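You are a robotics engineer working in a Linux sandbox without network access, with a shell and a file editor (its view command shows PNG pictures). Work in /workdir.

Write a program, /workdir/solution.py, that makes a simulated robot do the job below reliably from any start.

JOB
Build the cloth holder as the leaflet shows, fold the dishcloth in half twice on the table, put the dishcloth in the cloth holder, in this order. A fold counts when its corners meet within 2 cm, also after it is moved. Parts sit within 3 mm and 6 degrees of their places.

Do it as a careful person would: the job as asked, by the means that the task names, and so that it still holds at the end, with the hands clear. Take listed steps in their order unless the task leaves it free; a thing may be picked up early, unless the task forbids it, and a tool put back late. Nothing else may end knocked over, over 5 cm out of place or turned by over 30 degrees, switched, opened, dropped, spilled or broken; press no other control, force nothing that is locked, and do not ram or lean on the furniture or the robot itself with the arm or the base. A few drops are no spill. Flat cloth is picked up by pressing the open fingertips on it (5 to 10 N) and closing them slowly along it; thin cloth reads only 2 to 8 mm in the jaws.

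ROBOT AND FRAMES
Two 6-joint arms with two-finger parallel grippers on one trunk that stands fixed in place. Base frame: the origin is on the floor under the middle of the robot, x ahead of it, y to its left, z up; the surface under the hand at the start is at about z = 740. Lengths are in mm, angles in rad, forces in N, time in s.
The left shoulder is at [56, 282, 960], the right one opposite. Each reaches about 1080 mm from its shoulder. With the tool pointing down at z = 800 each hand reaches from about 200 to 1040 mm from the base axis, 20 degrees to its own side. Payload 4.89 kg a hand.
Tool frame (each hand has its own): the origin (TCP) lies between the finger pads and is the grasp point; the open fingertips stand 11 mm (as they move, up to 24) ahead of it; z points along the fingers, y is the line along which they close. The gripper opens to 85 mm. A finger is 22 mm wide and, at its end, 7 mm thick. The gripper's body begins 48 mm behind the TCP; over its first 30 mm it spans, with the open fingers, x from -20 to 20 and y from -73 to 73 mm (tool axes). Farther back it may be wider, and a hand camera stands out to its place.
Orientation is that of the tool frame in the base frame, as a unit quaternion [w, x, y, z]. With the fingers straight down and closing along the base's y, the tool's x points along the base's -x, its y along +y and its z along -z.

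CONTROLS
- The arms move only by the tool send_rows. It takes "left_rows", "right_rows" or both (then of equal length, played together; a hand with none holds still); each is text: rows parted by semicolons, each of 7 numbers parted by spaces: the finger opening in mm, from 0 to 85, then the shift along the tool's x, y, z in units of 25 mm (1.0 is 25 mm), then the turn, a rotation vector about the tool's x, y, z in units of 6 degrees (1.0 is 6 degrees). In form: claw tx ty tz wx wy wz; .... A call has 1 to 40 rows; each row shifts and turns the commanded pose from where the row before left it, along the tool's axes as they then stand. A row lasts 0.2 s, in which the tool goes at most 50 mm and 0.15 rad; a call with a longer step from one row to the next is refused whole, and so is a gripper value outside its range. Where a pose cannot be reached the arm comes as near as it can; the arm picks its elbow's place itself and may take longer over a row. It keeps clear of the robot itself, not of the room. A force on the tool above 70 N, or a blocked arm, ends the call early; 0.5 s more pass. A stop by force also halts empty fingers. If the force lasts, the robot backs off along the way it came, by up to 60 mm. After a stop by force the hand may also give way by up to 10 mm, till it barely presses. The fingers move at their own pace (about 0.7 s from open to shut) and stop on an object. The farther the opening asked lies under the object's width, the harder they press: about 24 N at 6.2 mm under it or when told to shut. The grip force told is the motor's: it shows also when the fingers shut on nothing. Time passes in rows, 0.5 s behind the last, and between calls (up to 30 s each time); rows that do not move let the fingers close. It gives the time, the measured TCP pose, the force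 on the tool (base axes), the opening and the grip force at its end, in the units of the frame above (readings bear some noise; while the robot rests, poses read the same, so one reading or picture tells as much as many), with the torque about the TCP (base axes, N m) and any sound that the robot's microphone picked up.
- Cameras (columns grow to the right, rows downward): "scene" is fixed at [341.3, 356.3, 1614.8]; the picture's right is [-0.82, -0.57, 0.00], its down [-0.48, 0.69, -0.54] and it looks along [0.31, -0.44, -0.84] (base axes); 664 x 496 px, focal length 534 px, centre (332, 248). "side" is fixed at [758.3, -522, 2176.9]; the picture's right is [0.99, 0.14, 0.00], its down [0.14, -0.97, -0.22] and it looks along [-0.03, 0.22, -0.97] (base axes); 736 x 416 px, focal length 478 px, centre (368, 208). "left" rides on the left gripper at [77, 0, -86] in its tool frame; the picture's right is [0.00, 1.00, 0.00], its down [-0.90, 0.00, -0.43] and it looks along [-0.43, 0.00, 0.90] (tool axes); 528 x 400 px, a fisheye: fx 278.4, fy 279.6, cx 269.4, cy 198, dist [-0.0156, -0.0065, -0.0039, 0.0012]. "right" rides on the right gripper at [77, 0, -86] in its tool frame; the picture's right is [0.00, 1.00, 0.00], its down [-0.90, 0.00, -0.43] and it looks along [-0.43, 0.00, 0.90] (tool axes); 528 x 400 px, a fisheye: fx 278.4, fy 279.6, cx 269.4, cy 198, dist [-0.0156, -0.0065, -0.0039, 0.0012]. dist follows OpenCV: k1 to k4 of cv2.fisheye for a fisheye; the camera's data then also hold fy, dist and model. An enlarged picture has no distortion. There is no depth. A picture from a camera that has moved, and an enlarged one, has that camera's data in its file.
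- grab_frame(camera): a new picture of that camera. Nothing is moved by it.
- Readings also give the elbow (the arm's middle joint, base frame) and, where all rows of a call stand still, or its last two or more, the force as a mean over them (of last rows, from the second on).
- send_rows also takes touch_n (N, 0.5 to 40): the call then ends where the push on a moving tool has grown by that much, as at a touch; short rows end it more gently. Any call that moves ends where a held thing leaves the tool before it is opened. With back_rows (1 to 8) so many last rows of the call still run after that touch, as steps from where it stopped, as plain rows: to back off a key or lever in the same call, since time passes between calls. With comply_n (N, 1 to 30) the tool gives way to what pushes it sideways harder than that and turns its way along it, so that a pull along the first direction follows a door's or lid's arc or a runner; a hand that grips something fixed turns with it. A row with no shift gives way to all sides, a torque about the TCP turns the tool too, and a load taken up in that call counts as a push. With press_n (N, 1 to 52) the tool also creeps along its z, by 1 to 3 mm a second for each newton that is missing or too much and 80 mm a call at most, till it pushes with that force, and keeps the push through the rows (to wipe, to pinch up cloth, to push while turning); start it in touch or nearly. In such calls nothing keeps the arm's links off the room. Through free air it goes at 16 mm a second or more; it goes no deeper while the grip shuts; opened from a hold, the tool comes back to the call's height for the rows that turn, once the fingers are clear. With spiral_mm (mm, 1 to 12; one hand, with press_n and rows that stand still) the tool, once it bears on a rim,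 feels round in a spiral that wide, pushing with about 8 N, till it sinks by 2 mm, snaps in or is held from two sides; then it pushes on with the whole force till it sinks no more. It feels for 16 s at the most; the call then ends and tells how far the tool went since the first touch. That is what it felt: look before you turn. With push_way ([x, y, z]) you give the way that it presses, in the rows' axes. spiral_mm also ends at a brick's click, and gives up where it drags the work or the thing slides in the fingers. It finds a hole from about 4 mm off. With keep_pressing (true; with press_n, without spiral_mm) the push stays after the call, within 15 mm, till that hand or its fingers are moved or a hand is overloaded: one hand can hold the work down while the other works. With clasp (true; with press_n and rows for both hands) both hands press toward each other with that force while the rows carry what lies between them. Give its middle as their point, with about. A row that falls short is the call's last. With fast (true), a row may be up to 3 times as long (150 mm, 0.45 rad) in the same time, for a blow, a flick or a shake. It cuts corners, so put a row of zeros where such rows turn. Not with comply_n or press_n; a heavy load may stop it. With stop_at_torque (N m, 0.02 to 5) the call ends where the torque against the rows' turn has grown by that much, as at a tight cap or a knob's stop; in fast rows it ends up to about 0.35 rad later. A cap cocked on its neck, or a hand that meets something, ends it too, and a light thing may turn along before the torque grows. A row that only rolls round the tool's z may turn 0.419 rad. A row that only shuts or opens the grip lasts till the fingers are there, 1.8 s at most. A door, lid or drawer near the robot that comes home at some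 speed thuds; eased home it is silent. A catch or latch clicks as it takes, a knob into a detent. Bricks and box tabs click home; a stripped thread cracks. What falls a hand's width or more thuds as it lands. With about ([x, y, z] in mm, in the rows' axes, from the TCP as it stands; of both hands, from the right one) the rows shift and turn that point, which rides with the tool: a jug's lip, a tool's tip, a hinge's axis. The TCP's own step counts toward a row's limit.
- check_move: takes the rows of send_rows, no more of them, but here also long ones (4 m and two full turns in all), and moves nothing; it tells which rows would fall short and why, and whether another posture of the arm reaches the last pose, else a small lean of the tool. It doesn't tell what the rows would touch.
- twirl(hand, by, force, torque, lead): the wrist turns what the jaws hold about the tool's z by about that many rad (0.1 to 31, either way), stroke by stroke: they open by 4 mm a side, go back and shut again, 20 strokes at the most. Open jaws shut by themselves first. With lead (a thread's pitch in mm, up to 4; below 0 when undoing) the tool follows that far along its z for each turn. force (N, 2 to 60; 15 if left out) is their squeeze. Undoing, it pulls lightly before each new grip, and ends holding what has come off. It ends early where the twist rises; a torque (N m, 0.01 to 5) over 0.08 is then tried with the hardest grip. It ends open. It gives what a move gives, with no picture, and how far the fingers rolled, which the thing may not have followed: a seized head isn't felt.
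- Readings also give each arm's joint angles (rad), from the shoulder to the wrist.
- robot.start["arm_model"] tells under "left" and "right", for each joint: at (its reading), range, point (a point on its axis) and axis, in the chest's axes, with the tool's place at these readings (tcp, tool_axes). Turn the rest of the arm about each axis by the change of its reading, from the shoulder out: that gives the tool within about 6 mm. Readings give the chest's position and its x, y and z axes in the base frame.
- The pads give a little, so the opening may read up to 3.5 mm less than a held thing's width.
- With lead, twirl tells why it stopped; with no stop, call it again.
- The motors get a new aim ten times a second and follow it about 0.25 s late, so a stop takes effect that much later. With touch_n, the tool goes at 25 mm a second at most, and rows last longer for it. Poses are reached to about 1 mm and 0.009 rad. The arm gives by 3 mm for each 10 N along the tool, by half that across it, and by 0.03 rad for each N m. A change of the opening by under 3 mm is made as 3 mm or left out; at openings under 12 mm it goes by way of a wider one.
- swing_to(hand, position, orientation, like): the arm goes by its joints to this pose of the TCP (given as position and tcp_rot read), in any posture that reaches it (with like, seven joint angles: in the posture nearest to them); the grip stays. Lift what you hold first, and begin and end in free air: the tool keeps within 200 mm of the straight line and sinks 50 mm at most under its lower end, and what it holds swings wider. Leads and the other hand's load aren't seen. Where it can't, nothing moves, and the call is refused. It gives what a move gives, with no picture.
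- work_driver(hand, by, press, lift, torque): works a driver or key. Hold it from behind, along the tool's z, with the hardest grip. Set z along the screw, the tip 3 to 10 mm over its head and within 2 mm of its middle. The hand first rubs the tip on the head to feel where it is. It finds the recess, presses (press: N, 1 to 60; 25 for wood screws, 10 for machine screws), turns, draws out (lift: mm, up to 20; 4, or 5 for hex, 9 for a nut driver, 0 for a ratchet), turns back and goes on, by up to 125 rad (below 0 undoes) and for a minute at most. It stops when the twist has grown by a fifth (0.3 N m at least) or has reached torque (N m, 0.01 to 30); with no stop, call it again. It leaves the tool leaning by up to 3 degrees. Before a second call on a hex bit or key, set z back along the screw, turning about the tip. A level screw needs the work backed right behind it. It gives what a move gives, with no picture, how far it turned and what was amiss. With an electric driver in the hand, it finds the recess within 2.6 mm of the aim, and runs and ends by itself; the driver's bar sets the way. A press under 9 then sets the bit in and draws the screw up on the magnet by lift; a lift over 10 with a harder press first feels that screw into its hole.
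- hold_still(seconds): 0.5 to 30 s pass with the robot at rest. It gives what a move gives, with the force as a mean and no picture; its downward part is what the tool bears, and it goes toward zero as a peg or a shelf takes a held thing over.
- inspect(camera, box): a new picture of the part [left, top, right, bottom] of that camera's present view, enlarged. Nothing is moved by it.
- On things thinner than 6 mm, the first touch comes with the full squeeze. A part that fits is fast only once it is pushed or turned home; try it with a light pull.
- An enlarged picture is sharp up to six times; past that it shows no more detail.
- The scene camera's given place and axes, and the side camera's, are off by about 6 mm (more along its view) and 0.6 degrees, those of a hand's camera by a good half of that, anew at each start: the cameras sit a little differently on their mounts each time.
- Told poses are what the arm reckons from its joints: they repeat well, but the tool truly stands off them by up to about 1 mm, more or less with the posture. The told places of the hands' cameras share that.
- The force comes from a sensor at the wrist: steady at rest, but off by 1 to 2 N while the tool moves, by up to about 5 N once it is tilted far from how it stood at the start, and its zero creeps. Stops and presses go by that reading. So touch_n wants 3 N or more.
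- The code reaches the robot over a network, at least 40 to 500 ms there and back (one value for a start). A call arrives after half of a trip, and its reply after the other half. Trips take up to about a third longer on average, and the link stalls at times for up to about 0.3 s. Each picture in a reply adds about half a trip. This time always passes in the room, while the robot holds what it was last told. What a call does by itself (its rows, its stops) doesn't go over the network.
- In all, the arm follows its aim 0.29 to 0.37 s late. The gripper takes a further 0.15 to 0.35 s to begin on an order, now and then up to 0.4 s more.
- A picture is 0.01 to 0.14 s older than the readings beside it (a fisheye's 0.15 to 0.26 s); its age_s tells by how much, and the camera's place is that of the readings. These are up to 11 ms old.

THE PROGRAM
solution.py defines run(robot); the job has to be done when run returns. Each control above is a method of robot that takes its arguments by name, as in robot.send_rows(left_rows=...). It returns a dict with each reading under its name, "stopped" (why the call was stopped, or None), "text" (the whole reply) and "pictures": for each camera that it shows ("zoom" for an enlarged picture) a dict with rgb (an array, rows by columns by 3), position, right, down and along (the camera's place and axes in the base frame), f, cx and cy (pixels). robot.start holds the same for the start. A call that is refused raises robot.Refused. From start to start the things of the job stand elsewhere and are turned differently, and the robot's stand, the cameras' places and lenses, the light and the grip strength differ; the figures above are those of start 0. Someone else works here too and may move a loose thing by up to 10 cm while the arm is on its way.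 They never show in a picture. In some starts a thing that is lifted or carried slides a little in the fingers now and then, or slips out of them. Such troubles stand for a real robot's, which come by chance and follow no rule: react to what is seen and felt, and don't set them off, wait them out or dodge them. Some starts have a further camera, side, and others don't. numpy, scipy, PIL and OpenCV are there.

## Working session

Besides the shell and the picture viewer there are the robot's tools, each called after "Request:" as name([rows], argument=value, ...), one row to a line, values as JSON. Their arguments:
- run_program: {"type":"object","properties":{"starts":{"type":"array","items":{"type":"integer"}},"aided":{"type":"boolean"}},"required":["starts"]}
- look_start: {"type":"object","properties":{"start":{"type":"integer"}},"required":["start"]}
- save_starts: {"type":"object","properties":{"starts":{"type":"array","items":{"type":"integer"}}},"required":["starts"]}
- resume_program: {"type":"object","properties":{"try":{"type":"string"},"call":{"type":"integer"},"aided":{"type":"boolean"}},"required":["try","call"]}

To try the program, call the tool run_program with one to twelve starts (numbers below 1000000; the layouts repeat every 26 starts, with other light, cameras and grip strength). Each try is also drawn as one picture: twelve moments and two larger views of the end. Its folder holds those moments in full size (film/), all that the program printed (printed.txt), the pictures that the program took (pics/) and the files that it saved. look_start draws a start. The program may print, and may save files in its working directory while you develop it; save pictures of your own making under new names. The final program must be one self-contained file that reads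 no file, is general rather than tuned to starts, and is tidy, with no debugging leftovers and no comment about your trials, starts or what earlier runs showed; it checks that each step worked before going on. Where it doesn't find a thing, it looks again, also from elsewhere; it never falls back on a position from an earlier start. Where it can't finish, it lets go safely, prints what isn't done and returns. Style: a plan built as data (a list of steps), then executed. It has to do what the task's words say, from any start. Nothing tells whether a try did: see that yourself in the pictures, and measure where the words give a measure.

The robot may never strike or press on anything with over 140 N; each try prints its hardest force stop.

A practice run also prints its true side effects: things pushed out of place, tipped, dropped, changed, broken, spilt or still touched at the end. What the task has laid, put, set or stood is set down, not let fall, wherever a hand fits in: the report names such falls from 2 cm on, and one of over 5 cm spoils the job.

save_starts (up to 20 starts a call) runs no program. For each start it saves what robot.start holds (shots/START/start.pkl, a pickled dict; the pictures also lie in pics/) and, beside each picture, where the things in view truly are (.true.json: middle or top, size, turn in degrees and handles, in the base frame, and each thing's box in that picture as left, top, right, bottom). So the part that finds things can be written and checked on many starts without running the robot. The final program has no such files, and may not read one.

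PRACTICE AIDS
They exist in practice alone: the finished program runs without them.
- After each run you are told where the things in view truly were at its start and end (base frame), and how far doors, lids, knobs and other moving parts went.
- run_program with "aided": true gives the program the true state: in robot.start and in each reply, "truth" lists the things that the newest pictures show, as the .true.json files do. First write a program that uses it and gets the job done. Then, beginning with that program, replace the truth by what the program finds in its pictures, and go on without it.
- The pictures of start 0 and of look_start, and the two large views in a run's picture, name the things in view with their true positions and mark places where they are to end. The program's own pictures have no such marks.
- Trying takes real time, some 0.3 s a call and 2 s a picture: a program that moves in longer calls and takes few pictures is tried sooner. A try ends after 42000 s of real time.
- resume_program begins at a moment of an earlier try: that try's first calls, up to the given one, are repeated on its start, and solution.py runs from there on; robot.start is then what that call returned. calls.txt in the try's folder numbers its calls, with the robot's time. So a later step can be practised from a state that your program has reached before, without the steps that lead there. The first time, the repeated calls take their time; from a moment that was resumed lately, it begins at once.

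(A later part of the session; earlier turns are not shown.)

```bash
cd /workdir && cat dev/src/c_bench.py dev/src/d_build.py
```

```text
# ---------------------------------------------------------------- what is known of the table

class Bench:
    """The robot together with what it has last seen of the things on the table."""

    def __init__(self, robot):
        self.arms = Arms(robot)
        self.edge = None        # x of the table's front edge
        self.cloth = None       # the cloth's top layer
        self.folds = 0
        self.board = None       # the middle of the board that the parts come on
        self.base = None
        self.home = None        # where the base is to stand
        self.posts = []         # loose standing posts
        self.rails = []         # loose rails
        self.filled = set()     # the sockets that have got their posts
        self.railed = set()     # the sides that have got their rails
        self.lost = []          # where to look for missing parts, the likeliest place first

    def nearer_hand(self, point):
        return min(HANDS, key=lambda hand: flat_distance(self.arms.shoulder[hand], point))

    def reaches(self, hand, point):
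        return self.arms.slack(hand, at_height(point, TABLE + 130), pointing_down()) > 0

    def taker(self, point):
        """The hand that is to take something at a point: the left one if it reaches there."""
        for hand in HANDS:
            if self.reaches(hand, point):
                return hand
        raise Trouble('a part is out of reach')

    def socket(self, corner):
        return self.base.at(SOCKET * corner[0], SOCKET * corner[1])

    def search(self, finder, first_places, distance, name):
        """Looks at the likeliest places and then all over the work area until the finder finds something."""
        sweep = [at_height((self.edge + x, self.cloth.middle[1] + y), TABLE)
                 for x in (130, 300) for y in (-250, 0, 250, -500, 500)]
        for place in [place for place in first_places if place is not None] + sweep:
            place = at_height(place, BOARD)
            view = self.arms.look(self.nearer_hand(place), place, 0.48 * distance, distance)
            found = finder(view, place)
            if found:
                return found
        raise Trouble('no %s was found' % name)


def survey(bench):
    """Finds the cloth, the table's edge, the holder's base and the board from high above."""
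    arms = bench.arms
    seen_at = spot_cloth(arms.first_view.values())
    for x, y in ((650, 0), (850, 0), (500, 0), (650, -200), (650, 200), (750, 0)):
        middle = np.array([x, y, CLOTH_TOP]) if seen_at is None else seen_at
        arms.follow({hand: arms.way_over(hand, *arms.viewpoint(hand, middle + (0, aside, 0), 560), TABLE + 320)
                     for hand, aside in zip(HANDS, (170, -280))})
        pictures = {hand: arms.snap(hand).lens for hand in HANDS}
        seen_at = spot_cloth([View(pictures[hand], arms.mount[hand]) for hand in HANDS])
        if seen_at is not None and flat_distance(seen_at, middle) < 30:
            break
    else:
        raise Trouble('the dishcloth was not found')
    arms.white = {hand: table_white(View(pictures[hand], arms.mount[hand])) for hand in HANDS}
    views = [View(pictures[hand], arms.mount[hand], arms.white[hand]) for hand in HANDS]
    bench.cloth = find_cloth(views[:1], seen_at, 260)
    bench.edge = find_table_edge(views, seen_at)
    if bench.cloth is None or bench.edge is None:
        raise Trouble('the outline of the dishcloth or the edge of the table was not seen')
    bench.board, bench.home = spot_board(views, bench.edge), base_goal(bench)
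    bench.base = find_base(views[:1], seen_at + (0, 250, 0), (350, 400)) or find_base(views, seen_at, (350, 800))
    if bench.base is None:
        bench.base = bench.search(lambda view, place: find_base([view], place, 350), [], 500, 'base')


def locate_base(bench):
    """Looks at the base from above, searches for it if it is gone, and returns the view."""
    for _ in range(3):
        expected = bench.base.position
        view = bench.arms.look('left', expected, 190, 380)
        bench.base = (find_base([view], expected, 280) or
                      bench.search(lambda view, place: find_base([view], place, 350), [expected], 500, 'base'))
        if flat_distance(bench.base.position, expected) < 45:
            return view
    raise Trouble('the base does not stay in view')


def calibrate(bench, hand):
    """Works out how a hand's camera really sits, from three views of the base."""
    if hand == 'left':
        locate_base(bench)
    base = base_part(bench.base.position, bench.base.yaw)
    views = [bench.arms.look(hand, base.position, 170, distance, yaw, slant)
             for distance, yaw, slant in ((260, -1.3, 0.15), (360, 0, 0), (260, 1.3, 0.15))]
    fit([base], views, (8, 5, 3, 2), bench.arms.mount[hand])
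    if base.support < 0.45:
        bench.arms.mount[hand][:] = 0
        make_room(bench)
        raise Trouble('the views of the base do not agree')


# ---------------------------------------------------------------- making room

RELAY = (-1, -1)            # the socket that both hands reach
FOLDING_ROOM = 50.0         # between the cloth and the holder


def base_goal(bench):
    """Where the base is square to the table, clear of the cloth and back from the edge, yet well within reach."""
    cloth_side = np.percentile(bench.cloth.outline[:, 1], 90) + HEM
    for margin in range(115, 30, -10):
        goal = base_part((bench.edge + margin + BASE_HALF, cloth_side + FOLDING_ROOM + BASE_HALF), 0)
        if all(bench.reaches(hand, goal.at(x + 30, -SOCKET)) for hand, x in zip(HANDS, (SOCKET, -SOCKET))):
            break
    return goal


def base_gap(bench, points):
    """How far points are from the base; below zero where they lie over it."""
    return np.abs(((points - bench.base.position) @ bench.base.axes)[..., :2]).max(axis=-1) - BASE_HALF


def pin_cloth(bench):
    """Holds the cloth down with the right hand beside the place where it touches the base, if it does."""
    arms, cloth = bench.arms, bench.cloth
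    touching = cloth.outline[base_gap(bench, cloth.outline) < HEM + 12]
    if arms.pinning or not len(touching):
        return
    spots = np.linspace(touching.mean(axis=0), 2 * cloth.middle - touching.mean(axis=0), 60)
    spot = spots[np.argmax(np.minimum(base_gap(bench, spots), 62))]
    arms.travel('right', at_height(spot, TABLE + 45), pointing_down(np.pi / 2), claw=85)
    arms.lower('right', at_height(spot, TABLE + 5))
    if arms.position('right')[2] > FLOOR + tip_ahead(85) - 3:
        raise Trouble('something lies where the dishcloth is to be held')
    arms.grip(['right'], [85] * 4, press_n=25, keep_pressing=True)
    arms.pinning = 'right'


def unpin_cloth(bench):
    if bench.arms.pinning:
        bench.arms.pinning = None
        bench.arms.rise('right')
        locate_cloth(bench)


def work_loose(bench, unloaded):
    """Rocks the held base until the pinned cloth no longer pulls at it."""
    arms = bench.arms
    position, axes = arms.pose('left')
    for _ in range(10):
        pull = unloaded[1] - arms.force('left')[1]
        if pull > 6:
            position[1] += 6 if pull < 15 else 3
            rocking = [(position + shift, axes) for shift in ((20, 0, 0), (-25, 0, 0), (20, 0, 0), (-5, 4, 0))]
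            arms.play(arms.tracks({'left': rocking}, 20))
    arms.grip(['left'], [52])
    unpin_cloth(bench)


def drag_base(bench, corner, goal):
    """Takes the base by a socket and slides it toward a pose."""
    arms, yaw = bench.arms, wrap(bench.base.yaw, np.pi / 2)
    swing = np.clip(wrap(goal.yaw - bench.base.yaw), -0.8, 0.8)
    start = bench.socket(corner) + 26.5 * UP
    end = goal.at(SOCKET * corner[0], SOCKET * corner[1], 26.5)
    arms.travel('left', start + 65 * UP, pointing_down(yaw), claw=52)
    if arms.lower('left', start, step=5):
        raise Trouble('something is in the way at the socket')
    unloaded = arms.force('left')
    arms.grip(['left'], [35, 0])
    if abs(arms.width('left') - 22) < 4 and arms.play(arms.tracks({'left': [(end, pointing_down(yaw + swing))]}, 8)):
        bench.base = goal
        if arms.pinning and unloaded[1] - arms.force('left')[1] > 8:
            return work_loose(bench, unloaded)
    arms.grip(['left'], [52])


def slide_base(bench, goal, tolerance=14):
    for _ in range(8):
        locate_base(bench)
        shifts = {corner: flat_distance(goal.at(SOCKET * corner[0], SOCKET * corner[1]), bench.socket(corner))
                  for corner in CORNERS}
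        if max(shifts.values()) < tolerance:
            return unpin_cloth(bench)
        pin_cloth(bench)
        free = [corner for corner in CORNERS if bench.reaches('left', bench.socket(corner))
                and not (bench.arms.pinning and bench.socket(corner)[1] < bench.base.position[1] + 20)]
        if not free:
            raise Trouble('no socket is free to take the base by')
        drag_base(bench, max(free, key=shifts.get), goal)
    raise Trouble('the base does not come to its place')


def cloth_clings(bench):
    return base_gap(bench, bench.cloth.outline).min() < HEM + 8


def make_room(bench):
    """Slides the base to its place; if the cloth comes along, the base is pulled farther and the cloth drawn back."""
    slide_base(bench, bench.home)
    if cloth_clings(bench):
        slide_base(bench, base_part(bench.home.at(0, 30), 0))
        if not cloth_clings(bench):
            spread_cloth(bench)
        raise Trouble('the dishcloth hung on to the base')


def locate_cloth(bench):
    """Looks from above at the cloth's top layer and at the table's edge before it."""
    middle, level, distance = bench.cloth.middle, CLOTH_LEVELS[bench.folds], (440, 440, 300)[bench.folds]
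    for extra in (0, 100, 100, 100):
        view = bench.arms.look('right', at_height(middle, level), 0.48 * (distance + extra), distance + extra)
        sheet = find_cloth([view], at_height(middle, level), 280)
        if sheet:
            bench.cloth = sheet
            edge = find_table_edge([view], np.array([bench.edge + 25, sheet.middle[1], TABLE]))
            if edge is not None and abs(edge - bench.edge) < 15:
                bench.edge = edge
            return
        middle, = bench.search(lambda view, place: [spot for spot in [spot_cloth([view])] if spot is not None],
                               [middle], 560, 'dishcloth')
    raise Trouble('the outline of the dishcloth was not seen')


# ---------------------------------------------------------------- the posts

POST_GRIP = 44.0            # height of the TCP over the foot of a post that it holds


def holds_part(arms, hand):
    return arms.claw[hand] == 0 and abs(arms.width(hand) - BAR) < 2.5


def check_post(bench, hand, foot):
    """Hovers over a place and returns the post that stands there, if one does."""
    bench.arms.travel(hand, foot + (12, 0, 125), pointing_down(), foot[2] + 125, claw=40)
    view = bench.arms.snap(hand, foot + 40 * UP, 45)
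    posts = find_standing_posts([view], foot, 12, 0.35)
    if not posts:
        return None
    level = FLOOR if base_gap(bench, foot) < 0 else BOARD if posts[0].position[2] > TABLE + 4 else TABLE
    post = post_part(at_height(posts[0].position, level))
    fit([post], [view], (2.5, 1.5, 1.2))
    return post if post.support > 0.53 else None


def carrying_height(bench, start, end):
    """How high the TCP has to be to carry a post between two places; low unless another post is in the way."""
    way = np.linspace(start, end, 100)
    others = [post.position for post in bench.posts] + [bench.socket(corner) for corner in bench.filled]
    return TABLE + 95 if all(flat_distance(way.T, other).min() > 38 for other in others) else TRAVEL


def sight_socket(bench, hand, corner, height):
    """Carries a post to just behind a socket and corrects the base's pose from there."""
    arms = bench.arms
    for _ in range(2):
        arms.travel(hand, at_height(bench.socket(corner) + (12, 0, 0), TABLE + 95), pointing_down(), height, step=35)
        base = Part(base_edges, bench.base.position, bench.base.axes, (3, 3, 0, 0, 0, 0.002))
        fit([base], [arms.snap(hand, bench.socket(corner) - (10, 0, 0), 70)], (4, 2, 1.2))
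        if base.support > 0.4:
            bench.base = base
            return
        locate_base(bench)
        height = TRAVEL
    raise Trouble('the socket was not seen')


def seat_post(bench, hand, seat, axes):
    """Sets a held post down with the TCP at the seat, feeling round for the socket if it meets the rim."""
    arms = bench.arms
    arms.move(hand, seat + (SOCKET_DEPTH + 8) * UP, axes, step=15)
    arms.lower(hand, seat - 4 * UP, axes)
    for feeling in ({}, {'spiral_mm': 4}, {'spiral_mm': 8}):
        if arms.position(hand)[2] > seat[2] + 9:
            arms.grip([hand], [0] * 5, press_n=10, push_way=list(-axes[2]), **feeling)
    if arms.position(hand)[2] > seat[2] + 9 or not holds_part(arms, hand):
        raise Trouble('the post did not go into its socket')
    arms.grip([hand], [40])


def lay_post_on_cloth(bench, hand, middle, yaw, spot):
    """Takes a fallen post by its sides or, where the fingers find no room there, by its ends."""
    arms = bench.arms
    for along, aside in ((0, 0), (16, 0), (-16, 0), (0, 8), (0, -8)):
        twist, wide, narrow = (np.pi / 2, POST_LENGTH + 10, POST_LENGTH - 7) if aside else (0, BAR + 10, 0)
        over = at_height(middle + turn(yaw * UP) @ (along, aside, 0), TABLE + 65)
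        hand_yaw = wrap(yaw + twist, np.pi)
        arms.travel(hand, over, pointing_down(hand_yaw), claw=wide)
        arms.lower(hand, at_height(over, TABLE + 5))
        arms.move(hand, arms.position(hand) + 2 * UP)
        arms.grip([hand], [wide - 6, narrow])
        if arms.width(hand) > narrow + 4:
            break
        arms.grip([hand], [wide])
    else:
        raise Trouble('the fallen post was not gripped')
    arms.grip([hand], [0])
    crosswise = pointing_down(np.copysign(np.pi / 2 - twist, hand_yaw))
    arms.travel(hand, at_height(spot, TABLE + 50), crosswise, carrying_height(bench, middle, spot) - 35, step=35)
    arms.lower(hand, at_height(spot, TABLE + 10))
    arms.grip([hand], [wide + 5])


def stand_up(bench, spot):
    """Takes the post that lies on the cloth with slanting fingers and sets it upright in the relay socket."""
    arms = bench.arms
    seen = find_post_on_cloth(arms.look('right', spot, 70, 200), spot)
    if seen is None:
        raise Trouble('the post does not lie on the dishcloth')
    foot, yaw = seen
    slanting, upright = pointing_down(yaw, -np.pi / 4, yaw), pointing_down(np.pi / 2, np.pi / 4, np.pi / 2)
    grasp, _ = by_tips(foot + 26.5 * heading(yaw), slanting, BAR)
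    arms.travel('right', grasp + 20 * UP, slanting, claw=26)
    arms.lower('right', grasp - 12 * UP)
    arms.move('right', arms.position('right') + 2 * UP)
    arms.grip(['right'], [18, 0])
    if not holds_part(arms, 'right'):
        raise Trouble('the lying post was not gripped')
    seat = bench.socket(RELAY) + upright @ slanting.T @ (arms.position('right') - foot)
    arms.follow({'right': arms.way_over('right', at_height(spot, TABLE + 90), upright, TABLE + 70)})
    arms.move('right', at_height(seat, TABLE + 100), step=35)
    seat_post(bench, 'right', seat, upright)
    arms.move('right', arms.position('right') - 45 * upright[:, 2], step=15)
    return post_part(bench.socket(RELAY))


def spare_post(bench):
    """A loose standing post; one that has fallen over is stood up first."""
    sockets = [bench.socket(corner) for corner in bench.filled]

    def fallen(view, place, half):
        return [(middle, yaw) for middle, yaw in find_lying_posts([view], place, half)
                if middle[0] > bench.edge and not view.in_line(middle, [socket + 34 * UP for socket in sockets])]

    def finder(view, place):
        standing = [post for post in find_standing_posts([view], place, 170)
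                    if all(flat_distance(post.position, socket) > 15 for socket in sockets)]
        if standing:
            return standing
        for guess, _ in fallen(view, place, 210):
            hand, spot = bench.taker(guess), bench.cloth.middle - (70, 30, 0)
            for middle, yaw in fallen(bench.arms.look(hand, guess, 85, 220), guess, 70):
                lay_post_on_cloth(bench, hand, middle, yaw, spot)
                return [stand_up(bench, spot)]
        return None

    if not bench.posts:
        places = [bench.base.position, bench.board, *bench.lost] if bench.lost else [bench.board]
        bench.posts = bench.search(finder, places, 380, 'loose post')
    return min(bench.posts, key=lambda post: flat_distance(post.position, bench.socket(RELAY)))


def move_post(bench, hand, post, corner):
    arms, expected = bench.arms, post.position
    post = check_post(bench, hand, expected)
    if post is None:
        bench.lost.insert(0, expected)
        raise Trouble('the post is no longer where it was seen')
    grasp = post.at(0, 0, POST_GRIP)
    arms.move(hand, grasp + 52 * UP, pointing_down())
    if arms.lower(hand, grasp, step=5):
        raise Trouble('something is in the way at the post')
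    arms.grip([hand], [20, 0])
    if not holds_part(arms, hand):
        raise Trouble('the post was not gripped')
    hold = (arms.position(hand) - post.position) * (1, 0, 1)
    sight_socket(bench, hand, corner, carrying_height(bench, post.position, bench.socket(corner)))
    seat_post(bench, hand, bench.socket(corner) + hold, pointing_down())


def fit_post(bench, corner):
    """Brings a post into a socket, by way of the relay socket if no hand reaches both."""
    slide_base(bench, bench.home, 30)
    post = spare_post(bench)
    bench.posts.remove(post)
    hand = bench.taker(post.position)
    if not bench.reaches(hand, bench.socket(corner)):
        move_post(bench, hand, post, RELAY)
        hand, post = 'left', post_part(bench.socket(RELAY))
    if flat_distance(post.position, bench.socket(corner)) > 6:
        move_post(bench, hand, post, corner)
    post = check_post(bench, hand, bench.socket(corner))
    if post is None or flat_distance(post.position, bench.socket(corner)) > 6:
        bench.lost.insert(0, bench.socket(corner))
        raise Trouble('no post stands in the socket')
    bench.filled.add(corner)


# ---------------------------------------------------------------- the rails

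RAIL_GRIP = 13.0            # height of the TCP over the top of a rail that it holds
RAIL_OFFSET = 20.0          # from a rail's middle to the grip that puts one eye under the camera
EASY_YAW = {'left': -0.6, 'right': 0.2}     # of the two ways to grip a rail, a hand takes the one nearer to this


def aligned(rail, yaw):
    """The rail, told from the end that makes its x point most nearly along a bearing."""
    return rail_part(rail.position, rail.axes * (1 if np.cos(rail.yaw - yaw) > 0 else (-1, -1, 1)), rail.edges)


def leaning_poses(rail, eye):
    """Poses that look much the same from the eye, with either end of a rail down or resting on the holder."""
    for heights in ((20, 20), (20, 75), (75, 20), (75, 75)):
        ends = [eye + (rail.at(x) - eye) * (eye[2] - TABLE - height) / (eye[2] - rail.position[2])
                for x, height in zip((-SOCKET, SOCKET), heights)]
        along = unit(ends[1] - ends[0])
        axes = turn(bearing(along) * UP) @ turn((0, -np.arcsin(along[2]), 0))
        for shift in (0, -25, 25):
            yield np.mean(ends, axis=0) + shift * along, axes


def settled(rail, views):
    """A rail fitted to the views; it takes more than one view to tell how it leans."""
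    poses = list(leaning_poses(rail, views[0].eye))[:1 if len(views) == 1 else None]
    flat, tipped = (best_fit([rail_part(*pose, edges) for pose in poses], views)
                    for edges in (rail_edges, tipped_rail_edges))
    return tipped if tipped.support > max(flat.support + 0.22, 0.7) else flat


def loose_rails(bench, views, place):
    mounted = [rail_seat(bench, side).position for side in bench.railed]
    rails = [settled(rail, views) for rail in find_rails(views[:1], at_height(place, TABLE + 20), 260)
             if not views[0].in_line(rail.position, mounted)]
    return [rail for rail in rails if rail.support > 0.3]


def spare_rail(bench):
    if not bench.rails:
        bench.rails = bench.search(lambda view, place: loose_rails(bench, [view], place),
                                   [*bench.lost, bench.board], 500, 'loose rail')
    bench.rails.sort(key=lambda rail: rail.position[1])
    return bench.rails.pop()


def rail_seat(bench, side):
    """The pose of the rail on a side of the holder: left (0, 1), right (0, -1) or back (1, 0)."""
    top = bench.base.at(SOCKET * side[0], SOCKET * side[1], POST_THICK + BAR * (1 + side[0]))
    return rail_part(top, turn((bench.base.yaw - side[0] * np.pi / 2) * UP))


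def free_grip(view, rail):
    """Where along a rail the fingers find room on both sides."""
    top = Map([view], rail.position, 130, 1)
    along, across, _ = np.moveaxis((top.points - rail.position) @ rail.axes, -1, 0)
    blocked = (top.rail | top.cloth * (top.cloth[abs(across) < 30].mean() < 0.5)) & (abs(abs(across) - 20) < 7)
    return min(np.arange(-70, 71, 10), key=lambda x: blocked[abs(along - x) < 17].sum() + abs(x + RAIL_OFFSET))


def locate_rail(bench, rail):
    """Looks at a loose rail until it is in the middle of the view; returns the hand for it, the rail and a grip."""
    for _ in range(4):
        expected, hand = rail.position, bench.taker(rail.position)
        bench.lost.insert(0, expected)
        yaw = aligned(rail, EASY_YAW[hand]).yaw
        views = [bench.arms.look(hand, expected, 140, 320, yaw)]
        if base_gap(bench, expected) < 110:
            views.append(bench.arms.look(hand, expected, 140, 320, yaw - np.copysign(np.pi / 2, yaw), 0.3))
        rail = min(loose_rails(bench, views, expected), key=lambda rail: flat_distance(rail.position, expected),
                   default=None)
        if rail is None:
            break
        if flat_distance(rail.position, expected) < 25:
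            rail = aligned(rail, EASY_YAW[hand])
            return hand, rail, free_grip(views[0], rail)
    raise Trouble('the rail is no longer where it was seen')


def pick_rail(arms, hand, rail, along):
    """Grips a rail so far from its middle; returns its pose in the tool's frame."""
    arms.travel(hand, rail.at(along) + 50 * UP, pointing_down(rail.yaw), claw=32)
    rail.play = np.array([3, 3, 1, 0, 0.003, 0.02])
    fit([rail], [arms.snap(hand, rail.at(along - 50), 70)], (3, 2))
    if rail.support < 0.3:
        raise Trouble('the rail was moved')
    grasp = at_height(rail.at(along), max(rail.at(along)[2], TABLE + BAR) + RAIL_GRIP)
    if arms.lower(hand, grasp, pointing_down(rail.yaw), step=5):
        if arms.position(hand)[2] > grasp[2] + 7:
            raise Trouble('something is in the way at the rail')
        arms.move(hand, arms.position(hand) + 2 * UP, claw=17)
        arms.lower(hand, grasp)
    arms.grip([hand], [17, 0])
    if not holds_part(arms, hand):
        raise Trouble('the rail was not gripped')
    position, axes = arms.pose(hand)
    return rail_part((rail.position - position) @ axes, axes.T @ rail.axes, rail.edges)


def sight_held_rail(arms, hand, held):
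    """Measures anew how a rail lies in the hand."""
    position, axes = arms.pose(hand)
    pitch = np.arcsin(held.axes[2, 0])
    rail = Part(rail_edges, position + axes @ (held.position * (1, 0, 1)),
                axes @ pointing_down() @ turn((0, pitch, 0)), (20, 1, 3, 0, 0.03, 0.005))
    fit([rail], [arms.snap(hand, position + axes @ (62, 0, RAIL_GRIP), 55)], (7, 3, 1.5, 1))
    return rail_part((rail.position - position) @ axes, axes.T @ rail.axes) if rail.support > 0.5 else None


def lay_rail_on_cloth(bench, hand, held):
    """Puts a held rail down where both hands reach it; one on its side is leant over so that it settles flat."""
    arms, tipped = bench.arms, held.edges is tipped_rail_edges
    yaw = bearing(-arms.pose(hand)[1][:, 0])
    yaw = np.copysign(np.pi / 2, yaw) if tipped or abs(yaw) > np.pi / 4 else 0
    middle = bench.cloth.middle + ((-70, 20, 0) if yaw else (-20, 70, 0))
    axes = pointing_down(yaw)
    spot = at_height(middle - axes @ held.position, CLOTH_TOP + BAR + RAIL_GRIP)
    height = TRAVEL if base_gap(bench, arms.position(hand)) < 60 else TABLE + 75
    arms.travel(hand, spot + 22 * UP, axes, height, step=35)
    if tipped:
        axes = pointing_down(yaw, np.pi / 4)
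        arms.move(hand, spot + 22 * UP, axes)
    arms.lower(hand, spot - 3 * UP)
    arms.grip([hand], [24])
    arms.move(hand, arms.position(hand) - 25 * axes[:, 2], step=8)
    bench.rails.append(rail_part(at_height(middle, CLOTH_TOP + BAR), turn(yaw * UP)))


def seat_rail(bench, side, held):
    """Lowers the rail in the left hand over its two posts; tells whether it went home."""
    arms = bench.arms
    for missed in (False, True):
        if missed:
            locate_base(bench)
        seat, height = rail_seat(bench, side), TABLE + 125
        arms.travel('left', at_height(seat.at(-RAIL_OFFSET), height), pointing_down(seat.yaw), height, step=35)
        held = sight_held_rail(arms, 'left', held)
        if held is None:
            return False
        axes = seat.axes @ held.axes.T
        home = seat.position - axes @ held.position
        over = home + (FLOOR + POST_LENGTH + BAR + 6 - seat.position[2]) * UP
        arms.move('left', over, axes, step=10)
        touched = arms.lower('left', home - 4 * UP, axes)
        if arms.position('left')[2] > home[2] + 2:
            arms.grip(['left'], [0] * 3, press_n=12, spiral_mm=3)
        if touched and arms.position('left')[2] < home[2] + 2.5 and holds_part(arms, 'left'):
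            return True
        arms.move('left', at_height(arms.position('left'), over[2]), step=5)
    return False


def rail_sits(bench, side):
    view = locate_base(bench)
    seat = rail_seat(bench, side)
    rail = Part(rail_edges, seat.position, seat.axes, (20, 20, 8, 0, 0, 0.2))
    fit([rail], [view])
    return rail.support > 0.42 and all(np.linalg.norm(rail.at(x) - seat.at(x)) < 8 for x in (-SOCKET, SOCKET))


def fit_rail(bench, side):
    """Brings a rail onto a side of the holder, by way of the cloth if the left hand cannot take it well."""
    for _ in range(4):
        if rail_sits(bench, side):
            bench.railed.add(side)
            return
        hand, rail, along = locate_rail(bench, spare_rail(bench))
        held = pick_rail(bench.arms, hand, rail, along)
        well_held = held.edges is rail_edges and abs(held.position[0] + RAIL_OFFSET) < 12
        if hand == 'left' and well_held and seat_rail(bench, side, held):
            bench.arms.grip([hand], [32])
        else:
            lay_rail_on_cloth(bench, hand, held)
    raise Trouble('the rail does not go onto its posts')
```

```bash
cd /workdir && cat dev/src/e_cloth.py; ls runs/081_start1171 runs/081_start1171/pics | head -100
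```

```text
# ---------------------------------------------------------------- the dishcloth

FOLDED_SIDES = {1: (297, 154, 310, 154), 2: (142, 155, 150, 148)}       # of the top layer, by the number of folds
SIDE_PLAY = {1: (22, 17, 17, 17), 2: (20, 20, 20, 15)}      # beyond this, corners miss each other by over 2 cm
PINCH_DRAG = (19, 2, 0)     # how far closing fingers usually draw the open cloth along
LAYING_WAY = ((60, 190), (60, 135), (40, 103), (-10, 65), (-47, 28), (-50, 15))     # fingertips: depth, height


def holds_cloth(arms, hand):
    return arms.claw[hand] == 0 and arms.width(hand) > 2.6


def touch_cloth(bench, spots, yaw, opening):
    """Sets the open fingertips of each hand on its spot of the cloth; a hand leans where it could not reach."""
    arms, ways = bench.arms, {}
    arms.park(*[hand for hand in HANDS if hand not in spots])
    for hand, spot in spots.items():
        leans = sorted(np.arange(-0.5, 0.51, 0.05), key=abs)
        poses = [by_tips(spot + 25 * UP, pointing_down(yaw, lean, yaw), opening) for lean in leans]
        ways[hand] = arms.way_over(hand, *max(poses, key=lambda pose: min(arms.slack(hand, *pose), -18)))
    arms.follow(ways, claw=opening)
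    if not all(arms.lower(hand, at_height(arms.position(hand), TABLE + 10)) for hand in spots):
        raise Trouble('the fingers did not come down on the dishcloth')


def stroke(bench, spots, shifts, yaw, swing, opening):
    """Presses the fingertips lightly on the cloth and draws it along; the hands turn by the swing as they go."""
    arms = bench.arms
    touch_cloth(bench, spots, yaw, opening)
    arms.grip(spots, [opening] * 3, press_n=4)
    ways = {hand: [(arms.position(hand) + at_height(shift, 0), turn(swing * UP) @ arms.pose(hand)[1])]
            for hand, shift in zip(spots, shifts)}
    arms.play(arms.tracks(ways, 8), press_n=4)
    for hand in spots:
        arms.rise(hand)


def cloth_lane(bench):
    """The y of the cloth's place beside the holder."""
    return bench.base.position[1] - BASE_HALF - FOLDING_ROOM - CLOTH_SIDE / (2, 2, 3)[bench.folds]


def spread_cloth(bench):
    """Draws the open cloth smooth and up to the table's edge; each hand takes the corner that lags on its side."""
    outward = np.array([(x, y, 0) for x, y in Sheet.ORDER])
    for _ in range(5):
        locate_cloth(bench)
        cloth, lane = bench.cloth, cloth_lane(bench)
        goal = (bench.edge + 4 + CLOTH_SIDE / 2, np.clip(cloth.middle[1], lane - 10, lane), cloth.middle[2])
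        pulls = goal + outward * CLOTH_SIDE / 2 - cloth.corners
        if np.abs(pulls).max() < 14 and cloth.sides.min() > CLOTH_SIDE - 9:
            return
        taken = [max(side, key=lambda corner: pulls[corner] @ outward[corner]) for side in ((0, 3), (1, 2))]
        spots = dict(zip(HANDS, cloth.corners[taken] - 24 * outward[taken]))
        stroke(bench, spots, pulls[taken] + 2 * outward[taken], np.pi / 2 + cloth.yaw, -cloth.yaw, 20)
    raise Trouble('the dishcloth does not come to lie smooth')


def slide_cloth(bench, least, most, aside=(-10, 30)):
    """Draws the folded cloth square beside the holder, until it stands so far over the table's edge."""
    for _ in range(7):
        locate_cloth(bench)
        cloth = bench.cloth
        near = cloth.corners[:2].mean(axis=0)
        goal = np.array([bench.edge - least - 4, np.clip(near[1], *np.add(aside, cloth_lane(bench))), near[2]])
        if least < bench.edge - near[0] < most and abs(goal[1] - near[1]) < 12 and abs(cloth.yaw) < 0.07:
            return
        inset, yaw = (150, np.pi / 2) if bench.folds == 1 else (70, 0)
        spot = near + inset * heading(cloth.yaw)
        stroke(bench, {'right': spot}, [goal + (inset, 0, 0) - spot], yaw + cloth.yaw, -cloth.yaw, 70)
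        cloth.middle += goal - near
    raise Trouble('the dishcloth does not come to its place')


def turn_cloth(bench, open_side):
    """Turns the folded cloth on the table by quarter turns until its open side faces a bearing."""
    for _ in range(4):
        cloth = bench.cloth
        quarters = wrap(np.round((open_side - cloth.open_side + cloth.yaw) / (np.pi / 2)), 4)
        if quarters == 0:
            return
        yaw, end_yaw = (cloth.yaw, np.pi / 2) if quarters > 0 else (cloth.yaw + np.pi / 2, 0)
        end = np.array([bench.edge + CLOTH_SIDE / 2 / bench.folds, cloth_lane(bench), cloth.middle[2]])
        stroke(bench, {'right': cloth.middle}, [end - cloth.middle], yaw, end_yaw - yaw, 80)
        cloth.middle = end
        locate_cloth(bench)
    raise Trouble('the dishcloth does not turn')


def pinch(bench, spots, yaw, opening=46):
    """Presses open fingertips on the cloth and closes them along it."""
    touch_cloth(bench, spots, yaw, opening)
    bench.arms.grip(spots, [opening] * 2 + list(np.linspace(opening, 0, 8)) + [0] * 2, press_n=7)
    if not all(holds_cloth(bench.arms, hand) for hand in spots):
        raise Trouble('the dishcloth was not pinched')


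def take_at_edge(bench, hand, y):
    """Scoops up the cloth where it stands over the table's edge and grips its faces; returns the hand's yaw."""
    arms, yaw = bench.arms, -np.pi / 2 if hand == 'left' else np.pi / 2
    grasp, axes = by_tips(np.array([bench.edge + 10, y, TABLE + 13]), pointing_down(yaw, np.pi / 4))
    arms.travel(hand, grasp + (-21, 0, -15), axes, claw=80, step=25)
    arms.move(hand, grasp + (8, 0, -15), step=10)
    arms.grip([hand], [66])
    arms.move(hand, grasp, step=5)
    arms.grip([hand], [35, 0])
    if not holds_cloth(arms, hand):
        raise Trouble('the dishcloth was not gripped')
    return yaw


def swing_along(arms, arcs, legs):
    """Carries held cloth along some legs of the hands' arcs, and all the way back if a hand loses it."""
    arrived = arms.play(arms.tracks({hand: way[legs] for hand, way in arcs.items()}, 15))
    for hand, way in arcs.items():
        if not arrived or not holds_cloth(arms, hand):
            reached = np.argmin([np.linalg.norm(arms.position(hand) - position) for position, _ in way])
            arms.follow({each: arcs[each][reached::-1] for each in arcs}, step=15)
            raise Trouble('the dishcloth slipped from the fingers')


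def swing_over(bench, ends, end_axes, near_corners=()):
    """Swings held cloth over until the fingertips stand at their ends; these move with the near corners given."""
    arms, arcs = bench.arms, {}
    for hand, end in ends.items():
        position, axes = arms.pose(hand)
        start = position + tip_ahead(0) * axes[:, 2]
        twist = Rotation.from_matrix(axes.T @ end_axes).as_rotvec()
        arcs[hand] = [by_tips(start + (end - start) * (1 - np.cos(a)) / 2 + 85 * np.sin(a) * UP,
                              axes @ turn(twist * a / np.pi)) for a in np.linspace(0, np.pi, 11)[1:]]
    swing_along(arms, arcs, slice(8))
    for index, (hand, corner) in enumerate(zip(ends, near_corners)):
        drift = follow_corner(arms.snap(hand), corner, index) - corner
        ends[hand] += drift
        arcs[hand][8:] = [(position + drift, axes) for position, axes in arcs[hand][8:]]
    swing_along(arms, arcs, slice(8, None))
    bench.folds += 1
    bench.cloth.middle += at_height(end - start, 0) / 4


def check_fold(bench):
    """Corners that miss each other make a side of the top layer longer or shorter."""
    locate_cloth(bench)
    if (np.abs(bench.cloth.sides - FOLDED_SIDES[bench.folds]) > SIDE_PLAY[bench.folds]).any():
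        raise Trouble('the corners of the dishcloth do not meet')


def first_fold(bench):
    """Folds the far half of the cloth onto the near half, a corner in each hand, and sweeps the corners flat."""
    if bench.folds == 0:
        spread_cloth(bench)
        far_right, far_left = bench.cloth.corners[2:]
        yaw = bench.cloth.yaw
        frame = turn(yaw * UP)
        pinch(bench, {'left': far_left + frame @ (-16, -24, 0), 'right': far_right + frame @ (-17, 24, 0)},
              yaw + np.pi / 2)
        near = bench.cloth.corners[:2] + frame @ PINCH_DRAG
        ends = {'left': near[0] + frame @ (32, -24, 17), 'right': near[1] + frame @ (56, 39, 17)}
        swing_over(bench, ends, pointing_down(yaw + np.pi / 2, 0.6, yaw), near)
        bench.arms.grip(HANDS, [15, 30, 30])
        sweeping = pointing_down(yaw + np.pi / 2, 0.35, yaw)
        bench.arms.follow({hand: [by_tips(end + frame @ shift, sweeping) for shift in ((-55, 0, 12), (-58, 0, 60))]
                           for hand, end in ends.items()}, step=10)
    check_fold(bench)


def second_fold(bench):
    """Folds the near end of the halved cloth onto its far end; one finger stays on it as the jaws open."""
    if bench.folds == 1:
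        lane = cloth_lane(bench)
        in_reach = any(bench.reaches(hand, (bench.edge + CLOTH_SIDE - 25, lane)) for hand in HANDS)
        slide_cloth(bench, 8, 17, (-10, 10) if in_reach else [np.copysign(65, lane)] * 2)
        near_left, near_right, far_right, far_left = bench.cloth.corners
        twist = 2 * bearing(far_left - near_left)
        end = far_left + turn(twist * UP) @ (-36, -75, 9)
        hand = bench.taker(end)
        axes = pointing_down(take_at_edge(bench, hand, near_left[1] - 76) + twist)
        swing_over(bench, {hand: end}, axes)
        bench.arms.grip([hand], [15])
        bench.arms.play({hand: [(*by_tips(end + (wider / 2, 0, 0), axes, 15 + wider), 20 + wider)
                                for wider in range(0, 50, 5)]})
    check_fold(bench)


def carry_cloth(bench):
    """Takes the folded cloth beside its corners and lays it into the holder."""
    arms = bench.arms
    slide_cloth(bench, 16, 27)
    locate_base(bench)
    take_at_edge(bench, 'left', bench.cloth.corners[1, 1] + 38)
    grasp, axes = arms.pose('left')
    way = [by_tips(bench.base.at(depth, -27, height), bench.base.axes @ axes) for depth, height in LAYING_WAY]
    arms.follow({'left': [(grasp + (20, 0, 70), axes), (grasp + (90, 0, 215), axes), way[0]]}, step=25)
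    arms.follow({'left': way[1:]}, step=15)
    position, axes = arms.pose('left')
    upper = axes[:, 1] * np.sign(axes[2, 1])
    arms.play({'left': [(position + upper * (opening - 10) / 2, axes, opening) for opening in (20, 30, 40, 50, 50)]})
    arms.move('left', arms.position('left') + bench.base.axes @ (-50, 0, 32), step=6)


def stow_cloth(bench):
    """Brings the folded cloth into the holder, and nudges it if it lies against a side."""
    for _ in range(4):
        cloth = find_cloth([locate_base(bench)], bench.base.at(0, 0, 23), 170)
        if cloth is None or base_gap(bench, cloth.middle) > 0:
            carry_cloth(bench)
        elif base_gap(bench, cloth.corners).max() > -15:
            stroke(bench, {'left': cloth.middle}, [bench.base.position - cloth.middle], cloth.yaw,
                   bench.base.yaw - cloth.yaw, 50)
        else:
            return
    raise Trouble('the dishcloth does not lie in the holder')
runs/081_start1171:
calls.txt
film
film.png
pics
printed.txt
solution.py

runs/081_start1171/pics:
000_left.json
000_left.png
000_right.json
000_right.png
000_scene.json
000_scene.png
000_side.json
000_side.png
002_left.json
002_left.png
003_right.json
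003_right.png
005_left.json
005_left.png
006_right.json
006_right.png
009_zoom.json
009_zoom.png
024_zoom.json
024_zoom.png
030_zoom.json
030_zoom.png
034_zoom.json
034_zoom.png
037_zoom.json
037_zoom.png
039_zoom.json
039_zoom.png
042_zoom.json
042_zoom.png
046_zoom.json
046_zoom.png
048_zoom.json
048_zoom.png
051_zoom.json
051_zoom.png
055_zoom.json
055_zoom.png
058_zoom.json
058_zoom.png
060_zoom.json
060_zoom.png
068_zoom.json
068_zoom.png
075_zoom.json
075_zoom.png
085_zoom.json
085_zoom.png
087_zoom.json
087_zoom.png
089_zoom.json
089_zoom.png
093_zoom.json
093_zoom.png
099_zoom.json
099_zoom.png
105_zoom.json
105_zoom.png
107_zoom.json
107_zoom.png
110_zoom.json
110_zoom.png
117_zoom.json
117_zoom.png
127_zoom.json
127_zoom.png
132_zoom.json
132_zoom.png
142_zoom.json
142_zoom.png
145_zoom.json
145_zoom.png
147_zoom.json
147_zoom.png
154_zoom.json
154_zoom.png
165_zoom.json
165_zoom.png
168_zoom.json
168_zoom.png
176_zoom.json
176_zoom.png
178_zoom.json
178_zoom.png
180_zoom.json
180_zoom.png
182_zoom.json
182_zoom.png
185_zoom.json
185_zoom.png
193_zoom.json
```

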